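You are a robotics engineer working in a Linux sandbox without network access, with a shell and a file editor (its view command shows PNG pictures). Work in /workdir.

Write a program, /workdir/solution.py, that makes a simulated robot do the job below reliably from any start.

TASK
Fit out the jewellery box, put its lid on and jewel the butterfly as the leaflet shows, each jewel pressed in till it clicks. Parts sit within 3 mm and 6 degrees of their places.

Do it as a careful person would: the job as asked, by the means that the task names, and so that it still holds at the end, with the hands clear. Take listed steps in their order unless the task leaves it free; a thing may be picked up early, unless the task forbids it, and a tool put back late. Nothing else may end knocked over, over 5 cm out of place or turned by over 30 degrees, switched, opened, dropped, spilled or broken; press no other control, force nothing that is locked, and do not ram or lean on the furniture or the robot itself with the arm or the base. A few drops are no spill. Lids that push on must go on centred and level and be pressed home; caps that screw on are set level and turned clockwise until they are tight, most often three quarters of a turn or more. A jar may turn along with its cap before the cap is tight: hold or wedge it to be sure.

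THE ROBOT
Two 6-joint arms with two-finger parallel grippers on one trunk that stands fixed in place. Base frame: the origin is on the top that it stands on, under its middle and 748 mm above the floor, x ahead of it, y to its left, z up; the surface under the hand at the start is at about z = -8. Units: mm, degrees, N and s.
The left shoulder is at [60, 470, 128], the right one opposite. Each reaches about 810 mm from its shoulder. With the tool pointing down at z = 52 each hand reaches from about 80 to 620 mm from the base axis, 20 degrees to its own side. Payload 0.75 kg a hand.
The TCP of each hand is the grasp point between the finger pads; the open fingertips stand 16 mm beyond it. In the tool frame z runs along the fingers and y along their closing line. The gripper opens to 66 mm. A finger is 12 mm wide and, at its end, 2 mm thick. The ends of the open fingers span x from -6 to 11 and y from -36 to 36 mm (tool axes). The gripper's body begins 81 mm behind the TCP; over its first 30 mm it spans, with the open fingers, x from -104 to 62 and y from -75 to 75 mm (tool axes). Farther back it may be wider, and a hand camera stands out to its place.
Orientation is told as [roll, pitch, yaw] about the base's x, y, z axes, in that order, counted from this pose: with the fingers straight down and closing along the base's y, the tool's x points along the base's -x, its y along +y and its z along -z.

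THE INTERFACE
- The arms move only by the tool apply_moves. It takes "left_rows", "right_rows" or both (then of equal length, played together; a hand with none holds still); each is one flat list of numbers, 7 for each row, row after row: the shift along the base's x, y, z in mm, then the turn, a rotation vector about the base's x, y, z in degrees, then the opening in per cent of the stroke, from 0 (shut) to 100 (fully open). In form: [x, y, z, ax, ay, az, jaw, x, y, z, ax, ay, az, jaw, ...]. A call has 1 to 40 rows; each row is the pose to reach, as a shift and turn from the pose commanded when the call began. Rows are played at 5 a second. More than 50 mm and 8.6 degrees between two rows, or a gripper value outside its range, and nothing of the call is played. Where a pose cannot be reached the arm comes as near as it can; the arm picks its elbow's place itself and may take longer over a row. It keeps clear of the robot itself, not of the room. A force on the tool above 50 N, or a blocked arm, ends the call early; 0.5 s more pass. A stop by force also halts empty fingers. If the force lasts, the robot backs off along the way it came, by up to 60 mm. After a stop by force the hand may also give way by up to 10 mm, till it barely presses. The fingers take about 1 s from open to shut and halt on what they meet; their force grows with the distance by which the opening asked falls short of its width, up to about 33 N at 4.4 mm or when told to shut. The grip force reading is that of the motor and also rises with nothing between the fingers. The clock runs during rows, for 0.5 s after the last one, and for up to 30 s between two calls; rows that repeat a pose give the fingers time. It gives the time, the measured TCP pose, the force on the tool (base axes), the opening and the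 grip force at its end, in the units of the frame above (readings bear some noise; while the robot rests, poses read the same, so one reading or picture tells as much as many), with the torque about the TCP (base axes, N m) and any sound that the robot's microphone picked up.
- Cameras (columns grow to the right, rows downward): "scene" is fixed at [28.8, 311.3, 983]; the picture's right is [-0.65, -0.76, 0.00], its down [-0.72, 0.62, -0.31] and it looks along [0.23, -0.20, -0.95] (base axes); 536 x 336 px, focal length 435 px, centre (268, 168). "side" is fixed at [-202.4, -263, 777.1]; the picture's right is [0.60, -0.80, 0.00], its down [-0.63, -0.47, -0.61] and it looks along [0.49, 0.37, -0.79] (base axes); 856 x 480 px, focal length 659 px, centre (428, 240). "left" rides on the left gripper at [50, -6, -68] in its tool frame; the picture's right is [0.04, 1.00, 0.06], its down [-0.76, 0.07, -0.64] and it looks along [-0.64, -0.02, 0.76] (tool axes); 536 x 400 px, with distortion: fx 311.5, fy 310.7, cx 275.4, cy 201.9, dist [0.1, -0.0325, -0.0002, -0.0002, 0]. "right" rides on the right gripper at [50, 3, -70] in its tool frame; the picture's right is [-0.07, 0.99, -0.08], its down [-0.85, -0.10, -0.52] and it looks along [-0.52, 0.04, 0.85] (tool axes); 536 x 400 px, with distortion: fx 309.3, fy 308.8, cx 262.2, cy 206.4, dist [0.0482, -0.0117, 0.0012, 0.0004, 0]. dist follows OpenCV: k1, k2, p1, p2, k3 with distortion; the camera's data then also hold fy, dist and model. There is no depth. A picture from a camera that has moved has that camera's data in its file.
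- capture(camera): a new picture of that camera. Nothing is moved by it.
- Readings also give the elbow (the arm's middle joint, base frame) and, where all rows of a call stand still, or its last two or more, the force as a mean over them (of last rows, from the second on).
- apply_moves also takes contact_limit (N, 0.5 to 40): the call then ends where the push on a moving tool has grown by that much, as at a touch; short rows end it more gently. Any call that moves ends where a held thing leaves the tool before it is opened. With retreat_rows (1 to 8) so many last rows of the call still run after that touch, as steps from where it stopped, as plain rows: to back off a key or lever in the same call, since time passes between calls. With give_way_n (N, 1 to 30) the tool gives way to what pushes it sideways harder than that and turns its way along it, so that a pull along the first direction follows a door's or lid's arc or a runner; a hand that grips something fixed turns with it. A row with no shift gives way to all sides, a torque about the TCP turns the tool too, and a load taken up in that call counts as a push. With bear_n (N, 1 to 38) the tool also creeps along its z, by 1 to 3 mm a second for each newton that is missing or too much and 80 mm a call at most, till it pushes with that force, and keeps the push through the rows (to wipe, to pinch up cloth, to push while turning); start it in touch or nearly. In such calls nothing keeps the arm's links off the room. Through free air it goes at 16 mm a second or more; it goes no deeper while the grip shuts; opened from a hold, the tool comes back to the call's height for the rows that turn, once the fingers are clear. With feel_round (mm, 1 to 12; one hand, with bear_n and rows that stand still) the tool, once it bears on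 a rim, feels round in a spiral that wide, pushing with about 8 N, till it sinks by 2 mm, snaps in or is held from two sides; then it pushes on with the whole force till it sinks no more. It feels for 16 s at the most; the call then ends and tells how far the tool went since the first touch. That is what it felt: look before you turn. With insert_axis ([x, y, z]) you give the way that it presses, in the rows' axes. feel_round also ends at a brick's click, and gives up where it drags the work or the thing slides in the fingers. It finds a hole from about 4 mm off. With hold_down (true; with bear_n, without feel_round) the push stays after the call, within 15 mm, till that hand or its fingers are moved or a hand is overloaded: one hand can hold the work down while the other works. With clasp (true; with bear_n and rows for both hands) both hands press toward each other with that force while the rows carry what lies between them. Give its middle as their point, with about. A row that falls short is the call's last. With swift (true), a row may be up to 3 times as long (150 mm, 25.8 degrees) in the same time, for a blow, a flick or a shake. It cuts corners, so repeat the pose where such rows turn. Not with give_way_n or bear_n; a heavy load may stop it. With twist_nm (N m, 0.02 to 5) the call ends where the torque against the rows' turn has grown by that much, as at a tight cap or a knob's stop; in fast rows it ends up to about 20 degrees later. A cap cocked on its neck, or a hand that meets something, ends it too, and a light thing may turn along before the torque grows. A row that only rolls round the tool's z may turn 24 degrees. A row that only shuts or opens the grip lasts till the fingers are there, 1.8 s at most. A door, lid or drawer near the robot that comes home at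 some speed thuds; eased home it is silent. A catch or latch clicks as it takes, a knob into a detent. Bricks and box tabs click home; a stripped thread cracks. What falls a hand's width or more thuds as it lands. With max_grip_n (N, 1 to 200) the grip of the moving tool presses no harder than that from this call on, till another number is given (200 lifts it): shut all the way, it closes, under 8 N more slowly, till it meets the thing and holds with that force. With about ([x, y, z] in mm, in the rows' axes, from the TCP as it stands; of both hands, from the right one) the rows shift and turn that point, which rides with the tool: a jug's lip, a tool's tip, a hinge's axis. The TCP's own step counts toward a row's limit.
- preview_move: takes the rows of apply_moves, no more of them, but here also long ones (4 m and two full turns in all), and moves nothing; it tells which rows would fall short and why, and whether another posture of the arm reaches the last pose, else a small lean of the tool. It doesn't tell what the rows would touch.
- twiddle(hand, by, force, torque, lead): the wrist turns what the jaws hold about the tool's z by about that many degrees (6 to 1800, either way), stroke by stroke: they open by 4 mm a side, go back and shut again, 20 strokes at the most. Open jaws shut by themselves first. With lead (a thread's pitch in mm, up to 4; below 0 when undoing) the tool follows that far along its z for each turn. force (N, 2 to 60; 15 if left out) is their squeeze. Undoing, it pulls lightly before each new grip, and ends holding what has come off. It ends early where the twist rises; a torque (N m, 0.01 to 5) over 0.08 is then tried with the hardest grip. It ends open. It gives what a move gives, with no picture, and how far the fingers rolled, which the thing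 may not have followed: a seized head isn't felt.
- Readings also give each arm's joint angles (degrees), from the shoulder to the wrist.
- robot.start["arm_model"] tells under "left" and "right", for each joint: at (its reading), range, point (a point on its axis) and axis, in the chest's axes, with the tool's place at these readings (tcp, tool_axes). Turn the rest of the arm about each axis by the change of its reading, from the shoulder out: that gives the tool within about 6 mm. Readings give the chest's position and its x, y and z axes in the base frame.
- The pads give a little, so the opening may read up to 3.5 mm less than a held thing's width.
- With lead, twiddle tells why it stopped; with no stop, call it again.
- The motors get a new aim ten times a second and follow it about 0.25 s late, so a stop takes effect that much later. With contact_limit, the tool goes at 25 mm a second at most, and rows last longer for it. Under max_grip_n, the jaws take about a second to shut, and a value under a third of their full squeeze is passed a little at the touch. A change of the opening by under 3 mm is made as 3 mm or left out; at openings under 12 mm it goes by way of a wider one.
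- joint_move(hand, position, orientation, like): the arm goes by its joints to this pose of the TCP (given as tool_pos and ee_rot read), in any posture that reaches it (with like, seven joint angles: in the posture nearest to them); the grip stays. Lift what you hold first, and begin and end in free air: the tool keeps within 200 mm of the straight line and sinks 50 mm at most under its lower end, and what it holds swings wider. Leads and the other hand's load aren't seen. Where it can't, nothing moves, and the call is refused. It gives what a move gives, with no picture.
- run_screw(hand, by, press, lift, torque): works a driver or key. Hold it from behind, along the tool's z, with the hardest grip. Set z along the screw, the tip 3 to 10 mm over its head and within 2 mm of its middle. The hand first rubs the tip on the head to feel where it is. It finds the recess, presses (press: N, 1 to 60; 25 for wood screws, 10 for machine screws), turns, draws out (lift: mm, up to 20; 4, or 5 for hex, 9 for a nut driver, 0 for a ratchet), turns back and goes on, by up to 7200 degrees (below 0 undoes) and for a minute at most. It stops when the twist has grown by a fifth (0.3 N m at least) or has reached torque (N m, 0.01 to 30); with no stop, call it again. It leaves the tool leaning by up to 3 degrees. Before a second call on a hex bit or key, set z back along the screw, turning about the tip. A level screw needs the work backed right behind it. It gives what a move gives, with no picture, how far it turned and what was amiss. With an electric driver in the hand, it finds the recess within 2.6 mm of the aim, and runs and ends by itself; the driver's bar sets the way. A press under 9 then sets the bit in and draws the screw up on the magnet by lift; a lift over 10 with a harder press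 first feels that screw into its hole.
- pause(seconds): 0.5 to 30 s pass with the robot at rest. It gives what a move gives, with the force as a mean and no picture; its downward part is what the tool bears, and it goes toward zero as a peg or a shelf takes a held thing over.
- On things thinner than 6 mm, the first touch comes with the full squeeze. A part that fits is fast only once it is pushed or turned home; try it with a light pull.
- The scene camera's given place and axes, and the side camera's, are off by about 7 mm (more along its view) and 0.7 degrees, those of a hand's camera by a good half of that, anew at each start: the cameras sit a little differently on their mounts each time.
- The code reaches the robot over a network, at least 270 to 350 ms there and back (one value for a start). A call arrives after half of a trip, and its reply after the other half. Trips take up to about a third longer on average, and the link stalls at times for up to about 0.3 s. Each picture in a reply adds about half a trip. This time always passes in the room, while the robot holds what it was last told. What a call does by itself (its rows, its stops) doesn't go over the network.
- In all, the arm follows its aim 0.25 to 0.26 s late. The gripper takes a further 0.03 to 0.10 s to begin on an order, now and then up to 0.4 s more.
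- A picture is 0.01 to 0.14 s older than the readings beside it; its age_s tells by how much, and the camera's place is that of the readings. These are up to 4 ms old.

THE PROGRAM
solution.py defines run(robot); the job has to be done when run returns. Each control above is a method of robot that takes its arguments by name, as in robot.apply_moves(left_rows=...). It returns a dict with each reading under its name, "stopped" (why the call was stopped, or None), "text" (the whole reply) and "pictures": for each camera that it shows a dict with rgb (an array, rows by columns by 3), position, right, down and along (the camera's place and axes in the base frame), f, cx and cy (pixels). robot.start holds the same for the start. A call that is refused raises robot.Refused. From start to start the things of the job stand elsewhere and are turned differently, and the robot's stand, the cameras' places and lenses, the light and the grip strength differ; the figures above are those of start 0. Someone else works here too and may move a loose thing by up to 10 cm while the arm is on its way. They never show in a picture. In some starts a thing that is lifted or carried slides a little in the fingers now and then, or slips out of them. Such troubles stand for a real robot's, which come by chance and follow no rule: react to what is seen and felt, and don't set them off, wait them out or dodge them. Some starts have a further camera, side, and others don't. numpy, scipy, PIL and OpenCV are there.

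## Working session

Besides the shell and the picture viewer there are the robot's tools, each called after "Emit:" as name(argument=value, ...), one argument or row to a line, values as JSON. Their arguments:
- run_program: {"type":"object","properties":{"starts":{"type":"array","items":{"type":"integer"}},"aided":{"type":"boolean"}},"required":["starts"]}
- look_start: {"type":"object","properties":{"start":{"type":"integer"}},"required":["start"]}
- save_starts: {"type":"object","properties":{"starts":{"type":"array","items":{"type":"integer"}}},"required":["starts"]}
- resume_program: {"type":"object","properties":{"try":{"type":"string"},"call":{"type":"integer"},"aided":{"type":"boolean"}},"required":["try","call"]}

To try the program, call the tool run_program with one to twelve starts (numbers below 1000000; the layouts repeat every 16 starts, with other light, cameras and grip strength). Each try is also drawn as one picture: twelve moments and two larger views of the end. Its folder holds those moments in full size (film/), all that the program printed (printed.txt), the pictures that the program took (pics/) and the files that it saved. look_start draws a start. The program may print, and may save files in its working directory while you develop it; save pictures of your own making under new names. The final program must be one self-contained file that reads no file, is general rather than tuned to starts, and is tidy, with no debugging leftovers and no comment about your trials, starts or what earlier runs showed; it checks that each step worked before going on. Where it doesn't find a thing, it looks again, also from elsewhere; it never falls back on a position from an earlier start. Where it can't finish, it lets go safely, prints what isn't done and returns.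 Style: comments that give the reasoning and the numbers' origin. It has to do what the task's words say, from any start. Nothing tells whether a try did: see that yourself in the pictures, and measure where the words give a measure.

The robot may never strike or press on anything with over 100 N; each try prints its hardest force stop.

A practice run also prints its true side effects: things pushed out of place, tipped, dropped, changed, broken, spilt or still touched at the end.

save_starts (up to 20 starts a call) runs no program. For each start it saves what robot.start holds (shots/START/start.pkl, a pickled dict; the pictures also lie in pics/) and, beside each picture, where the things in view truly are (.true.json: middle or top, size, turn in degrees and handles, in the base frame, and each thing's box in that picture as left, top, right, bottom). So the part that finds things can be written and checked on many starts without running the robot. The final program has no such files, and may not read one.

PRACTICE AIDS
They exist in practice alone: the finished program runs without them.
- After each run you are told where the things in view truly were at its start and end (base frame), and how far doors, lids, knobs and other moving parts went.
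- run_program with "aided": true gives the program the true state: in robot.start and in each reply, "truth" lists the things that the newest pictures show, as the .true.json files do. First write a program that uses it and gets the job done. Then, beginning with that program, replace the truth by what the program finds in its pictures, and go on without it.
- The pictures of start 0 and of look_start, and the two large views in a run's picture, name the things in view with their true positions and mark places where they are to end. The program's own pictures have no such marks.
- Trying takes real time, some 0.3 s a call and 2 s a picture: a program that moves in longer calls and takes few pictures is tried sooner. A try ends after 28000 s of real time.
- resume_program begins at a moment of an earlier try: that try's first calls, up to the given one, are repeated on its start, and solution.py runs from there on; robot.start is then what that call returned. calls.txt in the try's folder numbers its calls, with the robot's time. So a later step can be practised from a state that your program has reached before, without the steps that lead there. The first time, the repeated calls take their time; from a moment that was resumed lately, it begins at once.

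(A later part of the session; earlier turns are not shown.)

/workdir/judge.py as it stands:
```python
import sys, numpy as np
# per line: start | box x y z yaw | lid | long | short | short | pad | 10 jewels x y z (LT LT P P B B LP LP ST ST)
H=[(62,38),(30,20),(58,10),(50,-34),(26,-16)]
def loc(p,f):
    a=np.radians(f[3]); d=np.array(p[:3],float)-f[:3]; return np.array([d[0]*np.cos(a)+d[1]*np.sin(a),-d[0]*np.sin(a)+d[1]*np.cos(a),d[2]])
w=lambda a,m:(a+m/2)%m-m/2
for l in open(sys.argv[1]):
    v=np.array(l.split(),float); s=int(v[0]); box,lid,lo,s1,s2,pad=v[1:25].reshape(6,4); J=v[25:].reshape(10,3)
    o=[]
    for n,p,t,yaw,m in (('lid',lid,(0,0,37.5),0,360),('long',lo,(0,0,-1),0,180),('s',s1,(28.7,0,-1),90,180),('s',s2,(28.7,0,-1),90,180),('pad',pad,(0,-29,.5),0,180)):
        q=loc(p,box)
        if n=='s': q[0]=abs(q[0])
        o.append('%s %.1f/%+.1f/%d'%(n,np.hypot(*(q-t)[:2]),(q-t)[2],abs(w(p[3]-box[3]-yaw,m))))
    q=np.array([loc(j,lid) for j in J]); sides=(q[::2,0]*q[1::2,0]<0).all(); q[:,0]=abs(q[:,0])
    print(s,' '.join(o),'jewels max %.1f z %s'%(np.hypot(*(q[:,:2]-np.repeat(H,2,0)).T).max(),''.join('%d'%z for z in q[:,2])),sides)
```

View /workdir/runs/044_start409/film.png

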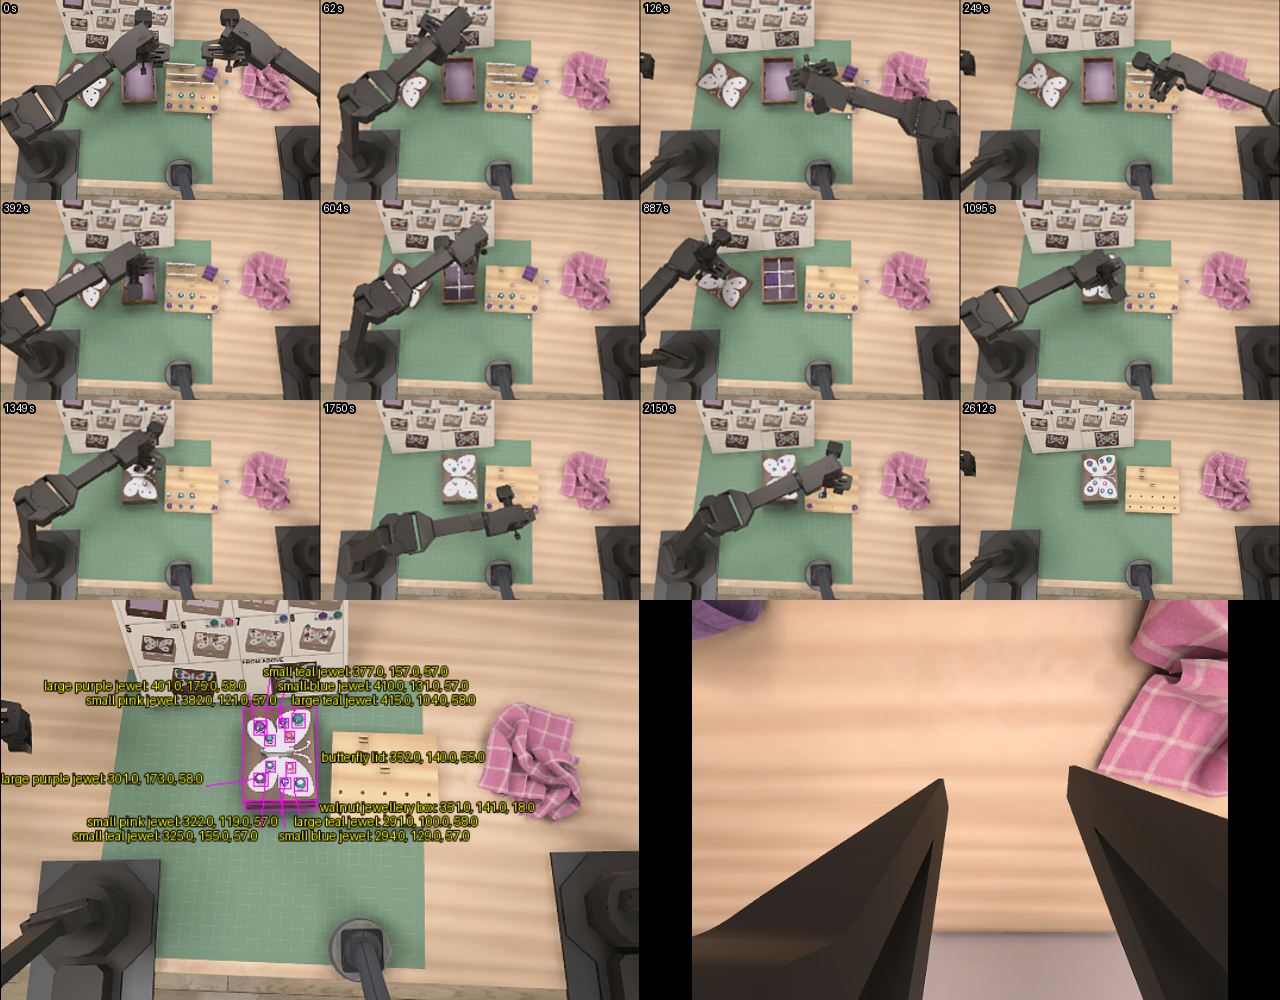

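View /workdir/runs/044_start413/film.png

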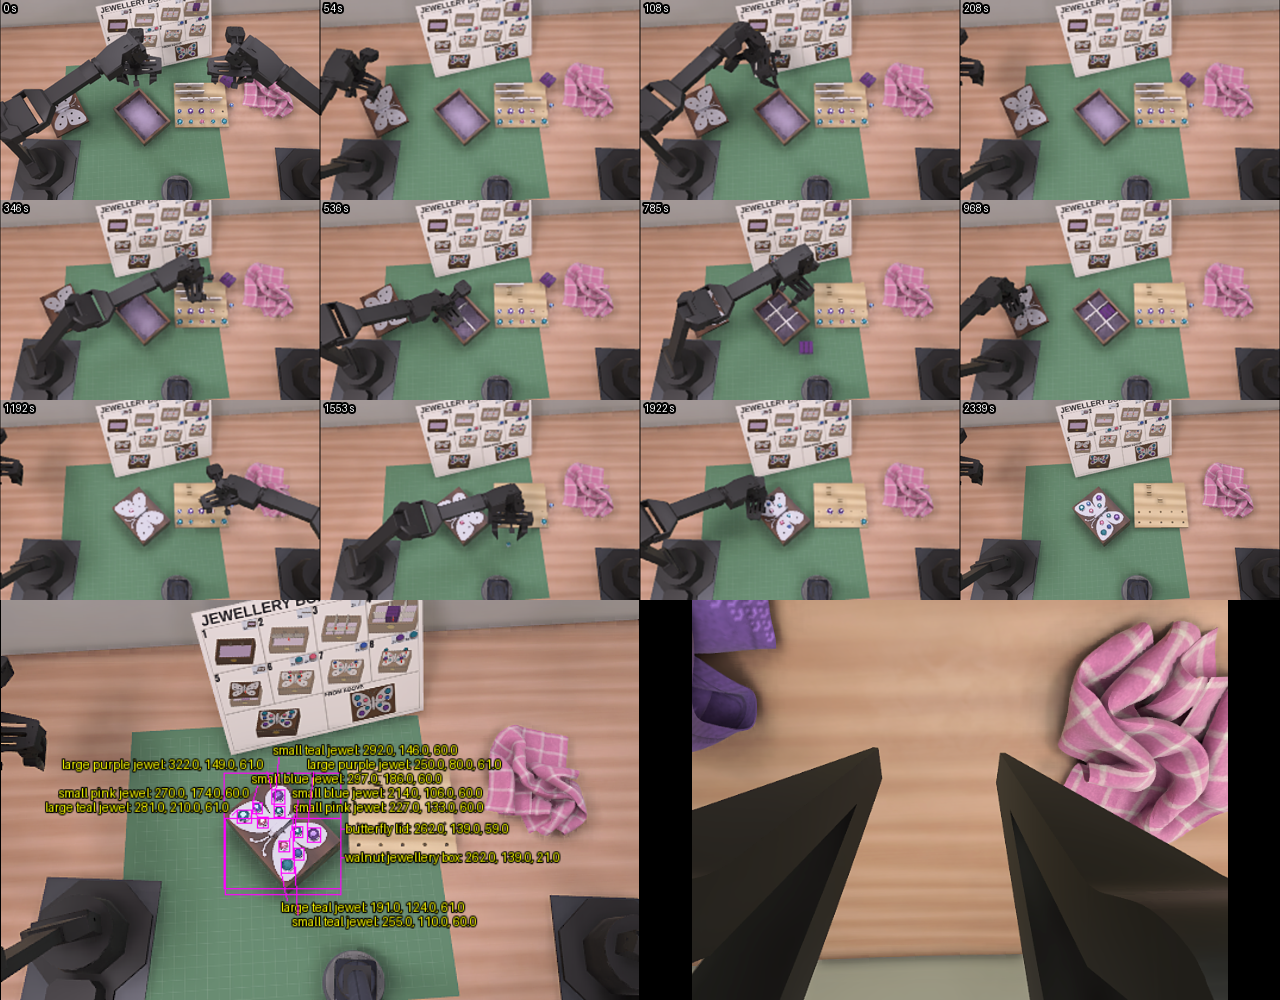

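Emit:
run_program(
  starts=[512,513,514,515,517,520,521,523,524,525,526,527],
)

```text
start 512: the program ran to its end; ended at 2085 s after 937 calls; force stops 0; side effects: none; picture: runs/045_start512/film.png
truly, at the start (base frame, mm): walnut jewellery box middle [338.0, 182.0, 17.0], turned -143.0 degrees; butterfly lid middle [277.0, 400.0, 10.0], turned 4.0 degrees; long divider middle [343.0, -77.0, 17.0], turned 97.0 degrees; short divider middle [368.0, -31.0, 17.0], turned 97.0 degrees; short divider middle [398.0, -28.0, 17.0], turned 97.0 degrees; purple ring pad middle [397.0, -137.0, 18.0], turned -96.0 degrees; large teal jewel middle [246.0, -4.0, 7.0], turned 81.0 degrees; large teal jewel middle [293.0, -40.0, 7.0], turned 119.0 degrees; small pink jewel middle [302.0, -124.0, 7.0], turned -120.0 degrees; small pink jewel middle [256.0, -87.0, 7.0], turned -37.0 degrees; small blue jewel middle [277.0, 46.0, 1.0], turned -121.0 degrees; small blue jewel middle [288.0, 1.0, 7.0], turned -81.0 degrees; large purple jewel middle [221.0, -186.0, 2.0], turned 109.0 degrees; large purple jewel middle [298.0, -82.0, 7.0], turned -164.0 degrees; small teal jewel middle [261.0, -129.0, 7.0], turned -123.0 degrees; small teal jewel middle [307.0, -166.0, 7.0], turned -96.0 degrees
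truly, at the end (base frame, mm): walnut jewellery box middle [338.0, 183.0, 17.0], turned -143.0 degrees; butterfly lid middle [339.0, 182.0, 54.0], turned -143.0 degrees; long divider middle [338.0, 182.0, 16.0], turned -143.0 degrees; short divider middle [315.0, 165.0, 16.0], turned 127.0 degrees; short divider middle [361.0, 199.0, 16.0], turned 127.0 degrees; purple ring pad middle [320.0, 207.0, 17.0], turned -142.0 degrees; large teal jewel middle [312.0, 115.0, 56.0], turned -92.0 degrees; large teal jewel middle [411.0, 189.0, 56.0], turned 22.0 degrees; small pink jewel middle [375.0, 184.0, 56.0], turned 23.0 degrees; small pink jewel middle [327.0, 148.0, 56.0], turned 76.0 degrees; small blue jewel middle [298.0, 139.0, 56.0], turned -137.0 degrees; small blue jewel middle [391.0, 209.0, 56.0], turned -102.0 degrees; large purple jewel middle [278.0, 179.0, 56.0], turned 176.0 degrees; large purple jewel middle [358.0, 239.0, 56.0], turned -22.0 degrees; small teal jewel middle [350.0, 211.0, 56.0], turned -147.0 degrees; small teal jewel middle [308.0, 179.0, 56.0], turned 63.0 degrees
All parts are fitted.

start 513: the program ran to its end; ended at 2396 s after 1013 calls; force stops 0; side effects: none; picture: runs/045_start513/film.png
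truly, at the start (base frame, mm): walnut jewellery box middle [312.0, 174.0, 23.0], turned 175.0 degrees; butterfly lid middle [324.0, 387.0, 16.0], turned -46.0 degrees; long divider middle [306.0, -86.0, 23.0], turned 81.0 degrees; short divider middle [356.0, -48.0, 23.0], turned 86.0 degrees; short divider middle [398.0, -56.0, 23.0], turned 86.0 degrees; purple ring pad middle [390.0, -180.0, 25.0], turned -61.0 degrees; large teal jewel middle [281.0, 41.0, 8.0], turned 176.0 degrees; large teal jewel middle [280.0, -42.0, 13.0], turned 167.0 degrees; small pink jewel middle [177.0, -129.0, 8.0], turned 162.0 degrees; small pink jewel middle [327.0, 40.0, 8.0], turned -40.0 degrees; small blue jewel middle [274.0, -126.0, 13.0], turned 117.0 degrees; small blue jewel middle [298.0, -198.0, 8.0], turned 60.0 degrees; large purple jewel middle [247.0, -192.0, 8.0], turned -44.0 degrees; large purple jewel middle [277.0, -84.0, 13.0], turned 27.0 degrees; small teal jewel middle [238.0, -39.0, 13.0], turned 108.0 degrees; small teal jewel middle [414.0, -56.0, 8.0], turned 24.0 degrees
truly, at the end (base frame, mm): walnut jewellery box middle [314.0, 172.0, 23.0], turned 176.0 degrees; butterfly lid middle [314.0, 172.0, 60.0], turned 176.0 degrees; long divider middle [314.0, 171.0, 22.0], turned 176.0 degrees; short divider middle [343.0, 169.0, 22.0], turned -94.0 degrees; short divider middle [285.0, 173.0, 22.0], turned 87.0 degrees; purple ring pad middle [316.0, 199.0, 23.0], turned -5.0 degrees; large teal jewel middle [374.0, 130.0, 62.0], turned -173.0 degrees; large teal jewel middle [250.0, 138.0, 62.0], turned -18.0 degrees; small pink jewel middle [343.0, 150.0, 62.0], turned 164.0 degrees; small pink jewel middle [283.0, 154.0, 62.0], turned 75.0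 degrees; small blue jewel middle [372.0, 158.0, 62.0], turned -82.0 degrees; small blue jewel middle [256.0, 166.0, 62.0], turned -3.0 degrees; large purple jewel middle [367.0, 202.0, 62.0], turned 128.0 degrees; large purple jewel middle [267.0, 209.0, 62.0], turned -82.0 degrees; small teal jewel middle [290.0, 190.0, 62.0], turned 59.0 degrees; small teal jewel middle [341.0, 186.0, 62.0], turned 140.0 degrees
All parts are fitted.

start 514: the program ran to its end; ended at 2402 s after 1025 calls; force stops 0; side effects: none; picture: runs/045_start514/film.png
truly, at the start (base frame, mm): walnut jewellery box middle [218.0, 207.0, 23.0], turned -175.0 degrees; butterfly lid middle [275.0, 429.0, 17.0], turned 66.0 degrees; long divider middle [292.0, -86.0, 23.0], turned 92.0 degrees; short divider middle [321.0, -43.0, 23.0], turned 92.0 degrees; short divider middle [351.0, -42.0, 23.0], turned 92.0 degrees; purple ring pad middle [358.0, -176.0, 25.0], turned -74.0 degrees; large teal jewel middle [306.0, 49.0, 8.0], turned -93.0 degrees; large teal jewel middle [208.0, -174.0, 14.0], turned 151.0 degrees; small pink jewel middle [243.0, -4.0, 13.0], turned -138.0 degrees; small pink jewel middle [248.0, -130.0, 13.0], turned 55.0 degrees; small blue jewel middle [353.0, 50.0, 8.0], turned 170.0 degrees; small blue jewel middle [271.0, -207.0, 7.0], turned 10.0 degrees; large purple jewel middle [246.0, -88.0, 14.0], turned -151.0 degrees; large purple jewel middle [212.0, 42.0, 8.0], turned -27.0 degrees; small teal jewel middle [206.0, -132.0, 13.0], turned -20.0 degrees; small teal jewel middle [204.0, -90.0, 13.0], turned 64.0 degrees
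truly, at the end (base frame, mm): walnut jewellery box middle [217.0, 207.0, 23.0], turned -174.0 degrees; butterfly lid middle [218.0, 207.0, 61.0], turned -174.0 degrees; long divider middle [217.0, 206.0, 22.0], turned -174.0 degrees; short divider middle [246.0, 209.0, 22.0], turned 95.0 degrees; short divider middle [188.0, 203.0, 22.0], turned 96.0 degrees; purple ring pad middle [214.0, 236.0, 24.0], turned 2.0 degrees; large teal jewel middle [283.0, 175.0, 63.0], turned 167.0 degrees; large teal jewel middle [160.0, 163.0, 63.0], turned -68.0 degrees; small pink jewel middle [190.0, 184.0, 62.0], turned -88.0 degrees; small pink jewel middle [249.0, 190.0, 62.0], turned 59.0 degrees; small blue jewel middle [276.0, 203.0, 62.0], turned -102.0 degrees; small blue jewel middle [161.0, 191.0, 62.0], turned 31.0 degrees; large purple jewel middle [264.0, 246.0, 63.0], turned 154.0 degrees; large purple jewel middle [164.0, 236.0, 63.0], turned -112.0 degrees; small teal jewel middle [242.0, 225.0, 62.0], turned 0.0 degrees; small teal jewel middle [190.0, 220.0, 62.0], turned 115.0 degrees
All parts are fitted.

start 515: the program ran to its end; ended at 1873 s after 789 calls; force stops 0; side effects: none; picture: runs/045_start515/film.png
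truly, at the start (base frame, mm): walnut jewellery box middle [291.0, 21.0, 19.0], turned -154.0 degrees; butterfly lid middle [212.0, 249.0, 12.0], turned -12.0 degrees; long divider middle [323.0, -256.0, 19.0], turned 95.0 degrees; short divider middle [349.0, -212.0, 19.0], turned 95.0 degrees; short divider middle [378.0, -209.0, 19.0], turned 95.0 degrees; purple ring pad middle [377.0, -304.0, 21.0], turned 97.0 degrees; large teal jewel middle [229.0, -129.0, 4.0], turned 102.0 degrees; large teal jewel middle [277.0, -261.0, 9.0], turned -87.0 degrees; small pink jewel middle [231.0, -223.0, 9.0], turned 17.0 degrees; small pink jewel middle [239.0, -306.0, 9.0], turned 93.0 degrees; small blue jewel middle [269.0, -177.0, 9.0], turned 46.0 degrees; small blue jewel middle [285.0, -344.0, 9.0], turned 178.0 degrees; large purple jewel middle [243.0, -348.0, 9.0], turned 152.0 degrees; large purple jewel middle [273.0, -219.0, 9.0], turned 146.0 degrees; small teal jewel middle [281.0, -302.0, 9.0], turned 3.0 degrees; small teal jewel middle [235.0, -264.0, 9.0], turned 104.0 degrees
truly, at the end (base frame, mm): walnut jewellery box middle [290.0, 22.0, 19.0], turned -154.0 degrees; butterfly lid middle [291.0, 23.0, 56.0], turned -155.0 degrees; long divider middle [290.0, 23.0, 18.0], turned -154.0 degrees; short divider middle [316.0, 35.0, 18.0], turned 115.0 degrees; short divider middle [264.0, 11.0, 18.0], turned -65.0 degrees; purple ring pad middle [277.0, 48.0, 19.0], turned 25.0 degrees; large teal jewel middle [251.0, -38.0, 58.0], turned -83.0 degrees; large teal jewel middle [363.0, 16.0, 58.0], turned -76.0 degrees; small pink jewel middle [272.0, -8.0, 58.0], turned -167.0 degrees; small pink jewel middle [327.0, 18.0, 58.0], turned -91.0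 degrees; small blue jewel middle [243.0, -11.0, 58.0], turned -139.0 degrees; small blue jewel middle [348.0, 39.0, 58.0], turned 174.0 degrees; large purple jewel middle [321.0, 75.0, 58.0], turned 178.0 degrees; large purple jewel middle [231.0, 32.0, 58.0], turned -83.0 degrees; small teal jewel middle [307.0, 49.0, 58.0], turned -18.0 degrees; small teal jewel middle [261.0, 26.0, 58.0], turned -96.0 degrees
All parts are fitted.

start 517: the program ran to its end; ended at 1826 s after 794 calls; force stops 0; side effects: none; picture: runs/045_start517/film.png
truly, at the start (base frame, mm): walnut jewellery box middle [219.0, 3.0, 16.0], turned 91.0 degrees; butterfly lid middle [222.0, 268.0, 10.0], turned -76.0 degrees; long divider middle [295.0, -300.0, 16.0], turned 85.0 degrees; short divider middle [328.0, -260.0, 16.0], turned 85.0 degrees; short divider middle [348.0, -263.0, 16.0], turned 86.0 degrees; purple ring pad middle [344.0, -388.0, 18.0], turned 41.0 degrees; large teal jewel middle [211.0, -176.0, 1.0], turned 92.0 degrees; large teal jewel middle [249.0, -296.0, 7.0], turned -151.0 degrees; small pink jewel middle [203.0, -334.0, 6.0], turned 103.0 degrees; small pink jewel middle [293.0, -156.0, 1.0], turned -77.0 degrees; small blue jewel middle [207.0, -292.0, 6.0], turned 124.0 degrees; small blue jewel middle [242.0, -379.0, 6.0], turned -168.0 degrees; large purple jewel middle [200.0, -376.0, 7.0], turned 13.0 degrees; large purple jewel middle [252.0, -254.0, 7.0], turned 44.0 degrees; small teal jewel middle [211.0, -250.0, 6.0], turned 167.0 degrees; small teal jewel middle [245.0, -338.0, 6.0], turned 80.0 degrees
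truly, at the end (base frame, mm): walnut jewellery box middle [222.0, 10.0, 16.0], turned 91.0 degrees; butterfly lid middle [222.0, 11.0, 54.0], turned 91.0 degrees; long divider middle [221.0, 10.0, 15.0], turned 91.0 degrees; short divider middle [221.0, 39.0, 15.0], turned -179.0 degrees; short divider middle [222.0, -18.0, 15.0], turned -179.0 degrees; purple ring pad middle [249.0, 11.0, 17.0], turned 90.0 degrees; large teal jewel middle [186.0, -52.0, 56.0], turned -132.0 degrees; large teal jewel middle [183.0, 72.0, 56.0], turned -44.0 degrees; small pink jewel middle [203.0, -19.0, 55.0], turned -16.0 degrees; small pink jewel middle [202.0, 41.0, 55.0], turned -77.0 degrees; small blue jewel middle [211.0, 69.0, 55.0], turned -159.0 degrees; small blue jewel middle [214.0, -47.0, 55.0], turned 89.0 degrees; large purple jewel middle [257.0, -38.0, 56.0], turned 119.0 degrees; large purple jewel middle [255.0, 62.0, 56.0], turned 75.0 degrees; small teal jewel middle [238.0, 37.0, 55.0], turned -133.0 degrees; small teal jewel middle [239.0, -15.0, 55.0], turned -40.0 degrees
All parts are fitted.

start 520: the program ran to its end; ended at 2134 s after 926 calls; force stops 0; side effects: none; picture: runs/045_start520/film.png
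truly, at the start (base frame, mm): walnut jewellery box middle [293.0, 136.0, 16.0], turned 95.0 degrees; butterfly lid middle [279.0, 439.0, 10.0], turned -77.0 degrees; long divider middle [326.0, -104.0, 16.0], turned 96.0 degrees; short divider middle [362.0, -71.0, 16.0], turned -95.0 degrees; short divider middle [391.0, -64.0, 16.0], turned 95.0 degrees; purple ring pad middle [397.0, -164.0, 18.0], turned -9.0 degrees; large teal jewel middle [230.0, -30.0, 7.0], turned 169.0 degrees; large teal jewel middle [276.0, -67.0, 7.0], turned 133.0 degrees; small pink jewel middle [238.0, -113.0, 6.0], turned -169.0 degrees; small pink jewel middle [203.0, 16.0, 1.0], turned 82.0 degrees; small blue jewel middle [243.0, -155.0, 6.0], turned 28.0 degrees; small blue jewel middle [285.0, -151.0, 6.0], turned -47.0 degrees; large purple jewel middle [247.0, -197.0, 7.0], turned 107.0 degrees; large purple jewel middle [280.0, -109.0, 7.0], turned 62.0 degrees; small teal jewel middle [289.0, -192.0, 6.0], turned -16.0 degrees; small teal jewel middle [234.0, -71.0, 6.0], turned -156.0 degrees
truly, at the end (base frame, mm): walnut jewellery box middle [296.0, 136.0, 16.0], turned 94.0 degrees; butterfly lid middle [296.0, 136.0, 54.0], turned 94.0 degrees; long divider middle [296.0, 136.0, 15.0], turned 94.0 degrees; short divider middle [294.0, 165.0, 15.0], turned -175.0 degrees; short divider middle [298.0, 107.0, 15.0], turned 4.0 degrees; purple ring pad middle [325.0, 138.0, 17.0], turned -82.0 degrees; large teal jewel middle [263.0, 71.0, 56.0], turned -96.0 degrees; large teal jewel middle [253.0, 195.0, 56.0], turned 153.0 degrees; small pink jewel middle [278.0, 105.0, 55.0], turned -59.0 degrees; small pink jewel middle [274.0, 164.0, 55.0], turned 116.0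 degrees; small blue jewel middle [281.0, 193.0, 55.0], turned -42.0 degrees; small blue jewel middle [290.0, 77.0, 55.0], turned -87.0 degrees; large purple jewel middle [334.0, 89.0, 56.0], turned 67.0 degrees; large purple jewel middle [326.0, 188.0, 56.0], turned 37.0 degrees; small teal jewel middle [314.0, 111.0, 55.0], turned 123.0 degrees; small teal jewel middle [310.0, 163.0, 55.0], turned 165.0 degrees
All parts are fitted.

start 521: the program ran to its end; ended at 1953 s after 876 calls; force stops 0; side effects: none; picture: runs/045_start521/film.png
truly, at the start (base frame, mm): walnut jewellery box middle [348.0, 143.0, 18.0], turned -179.0 degrees; butterfly lid middle [345.0, 353.0, 11.0], turned 56.0 degrees; long divider middle [332.0, -59.0, 18.0], turned 86.0 degrees; short divider middle [365.0, -19.0, 18.0], turned 86.0 degrees; short divider middle [407.0, -16.0, 18.0], turned 85.0 degrees; purple ring pad middle [374.0, -128.0, 20.0], turned 63.0 degrees; large teal jewel middle [289.0, -14.0, 9.0], turned 126.0 degrees; large teal jewel middle [286.0, -56.0, 9.0], turned 59.0 degrees; small pink jewel middle [170.0, -116.0, 2.0], turned -85.0 degrees; small pink jewel middle [284.0, -98.0, 8.0], turned 144.0 degrees; small blue jewel middle [244.0, -53.0, 8.0], turned 3.0 degrees; small blue jewel middle [343.0, -194.0, 3.0], turned -178.0 degrees; large purple jewel middle [239.0, -137.0, 9.0], turned 164.0 degrees; large purple jewel middle [250.0, 30.0, 9.0], turned -175.0 degrees; small teal jewel middle [292.0, 28.0, 8.0], turned 17.0 degrees; small teal jewel middle [247.0, -11.0, 8.0], turned -35.0 degrees
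truly, at the end (base frame, mm): walnut jewellery box middle [349.0, 142.0, 18.0], turned -179.0 degrees; butterfly lid middle [349.0, 142.0, 55.0], turned -179.0 degrees; long divider middle [349.0, 142.0, 17.0], turned -179.0 degrees; short divider middle [320.0, 141.0, 17.0], turned 92.0 degrees; short divider middle [378.0, 142.0, 17.0], turned -89.0 degrees; purple ring pad middle [348.0, 169.0, 18.0], turned -178.0 degrees; large teal jewel middle [412.0, 105.0, 58.0], turned -125.0 degrees; large teal jewel middle [288.0, 102.0, 58.0], turned -120.0 degrees; small pink jewel middle [380.0, 122.0, 57.0], turned -150.0 degrees; small pink jewel middle [320.0, 121.0, 57.0], turned -94.0 degrees; small blue jewel middle [407.0, 133.0, 57.0], turned -41.0 degrees; small blue jewel middle [291.0, 130.0, 57.0], turned -72.0 degrees; large purple jewel middle [398.0, 177.0, 58.0], turned 166.0 degrees; large purple jewel middle [298.0, 175.0, 58.0], turned 97.0 degrees; small teal jewel middle [323.0, 157.0, 57.0], turned -11.0 degrees; small teal jewel middle [375.0, 158.0, 57.0], turned 119.0 degrees
All parts are fitted.

start 523: the program ran to its end; ended at 2488 s after 1120 calls; force stops 0; side effects: none; picture: runs/045_start523/film.png
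truly, at the start (base frame, mm): walnut jewellery box middle [350.0, 194.0, 23.0], turned -16.0 degrees; butterfly lid middle [277.0, 440.0, 17.0], turned 79.0 degrees; long divider middle [328.0, -57.0, 24.0], turned 88.0 degrees; short divider middle [361.0, -17.0, 24.0], turned 86.0 degrees; short divider middle [391.0, -19.0, 24.0], turned 86.0 degrees; purple ring pad middle [370.0, -126.0, 25.0], turned 166.0 degrees; large teal jewel middle [285.0, -12.0, 14.0], turned 66.0 degrees; large teal jewel middle [282.0, -54.0, 14.0], turned -82.0 degrees; small pink jewel middle [238.0, -94.0, 13.0], turned -73.0 degrees; small pink jewel middle [374.0, 73.0, 8.0], turned -131.0 degrees; small blue jewel middle [243.0, -10.0, 13.0], turned -13.0 degrees; small blue jewel middle [277.0, -138.0, 13.0], turned 98.0 degrees; large purple jewel middle [235.0, -135.0, 14.0], turned -158.0 degrees; large purple jewel middle [246.0, 32.0, 14.0], turned -60.0 degrees; small teal jewel middle [279.0, -96.0, 13.0], turned 105.0 degrees; small teal jewel middle [240.0, -52.0, 13.0], turned -87.0 degrees
truly, at the end (base frame, mm): walnut jewellery box middle [352.0, 189.0, 23.0], turned -16.0 degrees; butterfly lid middle [352.0, 190.0, 61.0], turned -16.0 degrees; long divider middle [352.0, 190.0, 22.0], turned -16.0 degrees; short divider middle [380.0, 181.0, 22.0], turned -106.0 degrees; short divider middle [324.0, 198.0, 22.0], turned -106.0 degrees; purple ring pad middle [343.0, 162.0, 24.0], turned -14.0 degrees; large teal jewel middle [303.0, 244.0, 63.0], turned 5.0 degrees; large teal jewel middle [422.0, 209.0, 63.0], turned 158.0 degrees; small pink jewel middle [329.0, 217.0, 62.0], turned -44.0 degrees; small pink jewel middle [387.0, 201.0, 62.0], turned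 168.0 degrees; small blue jewel middle [411.0, 184.0, 62.0], turned -175.0 degrees; small blue jewel middle [299.0, 216.0, 62.0], turned -97.0 degrees; large purple jewel middle [295.0, 171.0, 63.0], turned -128.0 degrees; large purple jewel middle [391.0, 144.0, 63.0], turned 89.0 degrees; small teal jewel middle [323.0, 182.0, 62.0], turned 149.0 degrees; small teal jewel middle [373.0, 167.0, 62.0], turned -87.0 degrees
All parts are fitted.

start 524: the program ran to its end; ended at 2210 s after 918 calls; force stops 0; side effects: none; picture: runs/045_start524/film.png
truly, at the start (base frame, mm): walnut jewellery box middle [266.0, 6.0, 17.0], turned 172.0 degrees; butterfly lid middle [245.0, 264.0, 11.0], turned 120.0 degrees; long divider middle [332.0, -241.0, 17.0], turned 91.0 degrees; short divider middle [360.0, -198.0, 17.0], turned 91.0 degrees; short divider middle [401.0, -206.0, 17.0], turned 90.0 degrees; purple ring pad middle [379.0, -306.0, 19.0], turned 18.0 degrees; large teal jewel middle [241.0, -159.0, 8.0], turned -161.0 degrees; large teal jewel middle [246.0, -327.0, 8.0], turned -145.0 degrees; small pink jewel middle [245.0, -285.0, 7.0], turned -70.0 degrees; small pink jewel middle [283.0, -158.0, 7.0], turned 36.0 degrees; small blue jewel middle [220.0, -114.0, 2.0], turned -27.0 degrees; small blue jewel middle [300.0, -353.0, 2.0], turned -14.0 degrees; large purple jewel middle [286.0, -242.0, 8.0], turned 58.0 degrees; large purple jewel middle [275.0, -113.0, 3.0], turned -162.0 degrees; small teal jewel middle [287.0, -284.0, 7.0], turned 168.0 degrees; small teal jewel middle [390.0, -110.0, 2.0], turned 115.0 degrees
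truly, at the end (base frame, mm): walnut jewellery box middle [267.0, 10.0, 17.0], turned 172.0 degrees; butterfly lid middle [268.0, 9.0, 55.0], turned 171.0 degrees; long divider middle [267.0, 10.0, 16.0], turned 172.0 degrees; short divider middle [239.0, 14.0, 16.0], turned 82.0 degrees; short divider middle [296.0, 6.0, 16.0], turned -98.0 degrees; purple ring pad middle [272.0, 37.0, 18.0], turned 172.0 degrees; large teal jewel middle [323.0, -37.0, 57.0], turned 56.0 degrees; large teal jewel middle [201.0, -19.0, 57.0], turned -19.0 degrees; small pink jewel middle [294.0, -15.0, 56.0], turned -3.0 degrees; small pink jewel middle [235.0, -6.0, 56.0], turned -46.0 degrees; small blue jewel middle [209.0, 8.0, 56.0], turned 116.0 degrees; small blue jewel middle [324.0, -9.0, 56.0], turned 53.0 degrees; large purple jewel middle [223.0, 50.0, 57.0], turned -70.0 degrees; large purple jewel middle [322.0, 36.0, 57.0], turned 139.0 degrees; small teal jewel middle [296.0, 21.0, 56.0], turned -110.0 degrees; small teal jewel middle [244.0, 29.0, 56.0], turned 151.0 degrees
All parts are fitted.

start 525: the program ran to its end; ended at 2135 s after 931 calls; force stops 0; side effects: none; picture: runs/045_start525/film.png
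truly, at the start (base frame, mm): walnut jewellery box middle [263.0, 138.0, 21.0], turned 44.0 degrees; butterfly lid middle [284.0, 441.0, 15.0], turned -148.0 degrees; long divider middle [342.0, -87.0, 22.0], turned 93.0 degrees; short divider middle [370.0, -43.0, 22.0], turned 93.0 degrees; short divider middle [400.0, -42.0, 22.0], turned -87.0 degrees; purple ring pad middle [430.0, -201.0, 18.0], turned -43.0 degrees; large teal jewel middle [250.0, -7.0, 12.0], turned -103.0 degrees; large teal jewel middle [258.0, -175.0, 12.0], turned 58.0 degrees; small pink jewel middle [254.0, -91.0, 11.0], turned 5.0 degrees; small pink jewel middle [298.0, -131.0, 11.0], turned 100.0 degrees; small blue jewel middle [292.0, -5.0, 11.0], turned -87.0 degrees; small blue jewel middle [326.0, -207.0, 6.0], turned -53.0 degrees; large purple jewel middle [296.0, -89.0, 12.0], turned -51.0 degrees; large purple jewel middle [294.0, -47.0, 12.0], turned 5.0 degrees; small teal jewel middle [252.0, -49.0, 11.0], turned -44.0 degrees; small teal jewel middle [256.0, -133.0, 11.0], turned -161.0 degrees
truly, at the end (base frame, mm): walnut jewellery box middle [263.0, 138.0, 21.0], turned 44.0 degrees; butterfly lid middle [263.0, 137.0, 59.0], turned 44.0 degrees; long divider middle [263.0, 138.0, 20.0], turned 43.0 degrees; short divider middle [283.0, 158.0, 20.0], turned 134.0 degrees; short divider middle [241.0, 118.0, 20.0], turned -46.0 degrees; purple ring pad middle [280.0, 117.0, 22.0], turned -135.0 degrees; large teal jewel middle [282.0, 208.0, 61.0], turned 75.0 degrees; large teal jewel middle [192.0, 122.0, 61.0], turned -20.0 degrees; small pink jewel middle [271.0, 173.0, 60.0], turned -56.0 degrees; small pink jewel middle [228.0, 131.0, 60.0], turned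 39.0 degrees; small blue jewel middle [214.0, 105.0, 60.0], turned -149.0 degrees; small blue jewel middle [298.0, 185.0, 60.0], turned -114.0 degrees; large purple jewel middle [323.0, 147.0, 61.0], turned 141.0 degrees; large purple jewel middle [250.0, 78.0, 61.0], turned 168.0 degrees; small teal jewel middle [293.0, 144.0, 60.0], turned 89.0 degrees; small teal jewel middle [255.0, 108.0, 60.0], turned -27.0 degrees
All parts are fitted.

start 526: the program ran to its end; ended at 1911 s after 827 calls; force stops 0; side effects: none; picture: runs/045_start526/film.png
truly, at the start (base frame, mm): walnut jewellery box middle [274.0, 239.0, 22.0], turned -85.0 degrees; butterfly lid middle [312.0, 539.0, 15.0], turned -177.0 degrees; long divider middle [289.0, -22.0, 22.0], turned 84.0 degrees; short divider middle [334.0, 8.0, 22.0], turned 86.0 degrees; short divider middle [353.0, 13.0, 22.0], turned 84.0 degrees; purple ring pad middle [348.0, -122.0, 23.0], turned -148.0 degrees; large teal jewel middle [210.0, 70.0, 12.0], turned -63.0 degrees; large teal jewel middle [243.0, -18.0, 12.0], turned -89.0 degrees; small pink jewel middle [202.0, -13.0, 12.0], turned -6.0 degrees; small pink jewel middle [263.0, 110.0, 7.0], turned -6.0 degrees; small blue jewel middle [239.0, -59.0, 12.0], turned 144.0 degrees; small blue jewel middle [292.0, -133.0, 5.0], turned -94.0 degrees; large purple jewel middle [203.0, -124.0, 7.0], turned -109.0 degrees; large purple jewel middle [248.0, 24.0, 12.0], turned -11.0 degrees; small teal jewel middle [197.0, -55.0, 12.0], turned -147.0 degrees; small teal jewel middle [206.0, 28.0, 12.0], turned 38.0 degrees
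truly, at the end (base frame, mm): walnut jewellery box middle [274.0, 238.0, 22.0], turned -85.0 degrees; butterfly lid middle [275.0, 237.0, 59.0], turned -85.0 degrees; long divider middle [274.0, 238.0, 21.0], turned -85.0 degrees; short divider middle [272.0, 267.0, 21.0], turned -175.0 degrees; short divider middle [277.0, 209.0, 21.0], turned -175.0 degrees; purple ring pad middle [247.0, 236.0, 22.0], turned -85.0 degrees; large teal jewel middle [318.0, 179.0, 61.0], turned -118.0 degrees; large teal jewel middle [307.0, 303.0, 61.0], turned 112.0 degrees; small pink jewel middle [292.0, 269.0, 61.0], turned -136.0 degrees; small pink jewel middle [298.0, 209.0, 61.0], turned 30.0 degrees; small blue jewel middle [290.0, 181.0, 61.0], turned -136.0 degrees; small blue jewel middle [280.0, 296.0, 61.0], turned -157.0 degrees; large purple jewel middle [237.0, 284.0, 61.0], turned -142.0 degrees; large purple jewel middle [246.0, 185.0, 61.0], turned -156.0 degrees; small teal jewel middle [257.0, 262.0, 61.0], turned -81.0 degrees; small teal jewel middle [261.0, 210.0, 61.0], turned -76.0 degrees
All parts are fitted.

start 527: the program ran to its end; ended at 2263 s after 980 calls; force stops 0; side effects: none; picture: runs/045_start527/film.png
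truly, at the start (base frame, mm): walnut jewellery box middle [304.0, 167.0, 18.0], turned 105.0 degrees; butterfly lid middle [268.0, 462.0, 11.0], turned -2.0 degrees; long divider middle [293.0, -92.0, 18.0], turned 84.0 degrees; short divider middle [335.0, -53.0, 18.0], turned 87.0 degrees; short divider middle [365.0, -55.0, 18.0], turned 87.0 degrees; purple ring pad middle [370.0, -183.0, 20.0], turned -25.0 degrees; large teal jewel middle [259.0, -49.0, 9.0], turned -104.0 degrees; large teal jewel middle [257.0, -91.0, 9.0], turned -28.0 degrees; small pink jewel middle [254.0, -133.0, 8.0], turned 37.0 degrees; small pink jewel middle [273.0, 35.0, 3.0], turned -41.0 degrees; small blue jewel middle [203.0, 39.0, 3.0], turned 115.0 degrees; small blue jewel middle [212.0, -130.0, 8.0], turned 95.0 degrees; large purple jewel middle [220.0, -5.0, 9.0], turned 165.0 degrees; large purple jewel middle [210.0, -172.0, 9.0], turned -159.0 degrees; small teal jewel middle [252.0, -175.0, 8.0], turned 55.0 degrees; small teal jewel middle [215.0, -88.0, 8.0], turned 123.0 degrees
truly, at the end (base frame, mm): walnut jewellery box middle [304.0, 167.0, 18.0], turned 105.0 degrees; butterfly lid middle [305.0, 166.0, 55.0], turned 106.0 degrees; long divider middle [304.0, 167.0, 17.0], turned 106.0 degrees; short divider middle [312.0, 139.0, 17.0], turned 16.0 degrees; short divider middle [297.0, 195.0, 17.0], turned 15.0 degrees; purple ring pad middle [331.0, 173.0, 18.0], turned -74.0 degrees; large teal jewel middle [252.0, 216.0, 58.0], turned 47.0 degrees; large teal jewel middle [285.0, 96.0, 58.0], turned 63.0 degrees; small pink jewel middle [294.0, 132.0, 57.0], turned 99.0 degrees; small pink jewel middle [277.0, 190.0, 57.0], turned 155.0 degrees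; small blue jewel middle [311.0, 107.0, 57.0], turned -68.0 degrees; small blue jewel middle [280.0, 219.0, 57.0], turned 81.0 degrees; large purple jewel middle [351.0, 127.0, 58.0], turned -163.0 degrees; large purple jewel middle [324.0, 223.0, 58.0], turned -82.0 degrees; small teal jewel middle [327.0, 145.0, 57.0], turned -124.0 degrees; small teal jewel middle [313.0, 195.0, 57.0], turned 154.0 degrees
All parts are fitted.
```

```bash
cd /workdir && cat > end045.txt <<'E'
512 338 183 17 -143 339 182 54 -143 338 182 16 -143 315 165 16 127 361 199 16 127 320 207 17 -142 312 115 56 411 189 56 375 184 56 327 148 56 298 139 56 391 209 56 278 179 56 358 239 56 350 211 56 308 179 56
513 314 172 23 176 314 172 60 176 314 171 22 176 343 169 22 -94 285 173 22 87 316 199 23 -5 374 130 62 250 138 62 343 150 62 283 154 62 372 158 62 256 166 62 367 202 62 267 209 62 290 190 62 341 186 62
514 217 207 23 -174 218 207 61 -174 217 206 22 -174 246 209 22 95 188 203 22 96 214 236 24 2 283 175 63 160 163 63 190 184 62 249 190 62 276 203 62 161 191 62 264 246 63 164 236 63 242 225 62 190 220 62
515 290 22 19 -154 291 23 56 -155 290 23 18 -154 316 35 18 115 264 11 18 -65 277 48 19 25 251 -38 58 363 16 58 272 -8 58 327 18 58 243 -11 58 348 39 58 321 75 58 231 32 58 307 49 58 261 26 58
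517 222 10 16 91 222 11 54 91 221 10 15 91 221 39 15 -179 222 -18 15 -179 249 11 17 90 186 -52 56 183 72 56 203 -19 55 202 41 55 211 69 55 214 -47 55 257 -38 56 255 62 56 238 37 55 239 -15 55
520 296 136 16 94 296 136 54 94 296 136 15 94 294 165 15 -175 298 107 15 4 325 138 17 -82 263 71 56 253 195 56 278 105 55 274 164 55 281 193 55 290 77 55 334 89 56 326 188 56 314 111 55 310 163 55
521 349 142 18 -179 349 142 55 -179 349 142 17 -179 320 141 17 92 378 142 17 -89 348 169 18 -178 412 105 58 288 102 58 380 122 57 320 121 57 407 133 57 291 130 57 398 177 58 298 175 58 323 157 57 375 158 57
523 352 189 23 -16 352 190 61 -16 352 190 22 -16 380 181 22 -106 324 198 22 -106 343 162 24 -14 303 244 63 422 209 63 329 217 62 387 201 62 411 184 62 299 216 62 295 171 63 391 144 63 323 182 62 373 167 62
524 267 10 17 172 268 9 55 171 267 10 16 172 239 14 16 82 296 6 16 -98 272 37 18 172 323 -37 57 201 -19 57 294 -15 56 235 -6 56 209 8 56 324 -9 56 223 50 57 322 36 57 296 21 56 244 29 56
525 263 138 21 44 263 137 59 44 263 138 20 43 283 158 20 134 241 118 20 -46 280 117 22 -135 282 208 61 192 122 61 271 173 60 228 131 60 214 105 60 298 185 60 323 147 61 250 78 61 293 144 60 255 108 60
526 274 238 22 -85 275 237 59 -85 274 238 21 -85 272 267 21 -175 277 209 21 -175 247 236 22 -85 318 179 61 307 303 61 292 269 61 298 209 61 290 181 61 280 296 61 237 284 61 246 185 61 257 262 61 261 210 61
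527 304 167 18 105 305 166 55 106 304 167 17 106 312 139 17 16 297 195 17 15 331 173 18 -74 252 216 58 285 96 58 294 132 57 277 190 57 311 107 57 280 219 57 351 127 58 324 223 58 327 145 57 313 195 57
E
python3 judge.py end045.txt; cmp solution.py final_v3.py && cmp solution.py runs/045_start512/solution.py && echo same; grep -nE "open\(|truth|imwrite|pickle|np\.load|np\.save" solution.py
```

```text
512 lid 1.4/-0.5/0 long 1.0/+0.0/0 s 0.7/+0.0/0 s 1.3/+0.0/0 pad 1.0/-0.5/1 jewels max 0.7 z 2222222222 True
513 lid 0.0/-0.5/0 long 1.0/+0.0/0 s 1.1/+0.0/0 s 1.1/+0.0/1 pad 1.9/-0.5/1 jewels max 0.9 z 2222222222 True
514 lid 1.0/+0.5/0 long 1.0/+0.0/0 s 1.1/+0.0/1 s 1.1/+0.0/0 pad 0.2/+0.5/4 jewels max 1.0 z 2211112211 True
515 lid 1.4/-0.5/1 long 1.0/+0.0/0 s 0.5/+0.0/1 s 1.6/+0.0/1 pad 0.3/-0.5/1 jewels max 1.3 z 2222222222 True
517 lid 1.0/+0.5/0 long 1.0/+0.0/0 s 0.6/+0.0/0 s 0.9/+0.0/0 pad 2.1/+0.5/1 jewels max 1.0 z 2211112211 True
520 lid 0.0/+0.5/0 long 0.0/+0.0/0 s 0.4/+0.0/1 s 0.4/+0.0/0 pad 0.1/+0.5/4 jewels max 1.0 z 2211112211 True
521 lid 0.0/-0.5/0 long 0.0/+0.0/0 s 0.6/+0.0/1 s 0.6/+0.0/0 pad 2.1/-0.5/1 jewels max 1.0 z 3322223322 True
523 lid 1.0/+0.5/0 long 1.0/+0.0/0 s 0.4/+0.0/0 s 1.2/+0.0/0 pad 1.3/+0.5/2 jewels max 0.7 z 2211112211 True
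524 lid 1.4/+0.5/1 long 0.0/+0.0/0 s 0.4/+0.0/0 s 0.6/+0.0/0 pad 2.0/+0.5/0 jewels max 1.4 z 2211112211 True
525 lid 1.0/+0.5/0 long 0.0/+0.0/1 s 0.6/+0.0/0 s 1.4/+0.0/0 pad 3.1/+0.5/1 jewels max 1.1 z 2211112211 True
526 lid 1.4/-0.5/0 long 0.0/+0.0/0 s 0.6/+0.0/0 s 0.6/+0.0/0 pad 2.0/-0.5/0 jewels max 1.0 z 2222222222 True
527 lid 1.4/-0.5/1 long 0.0/+0.0/1 s 0.6/+0.0/1 s 0.5/+0.0/0 pad 1.8/-0.5/1 jewels max 1.1 z 3322223322 True
same
```

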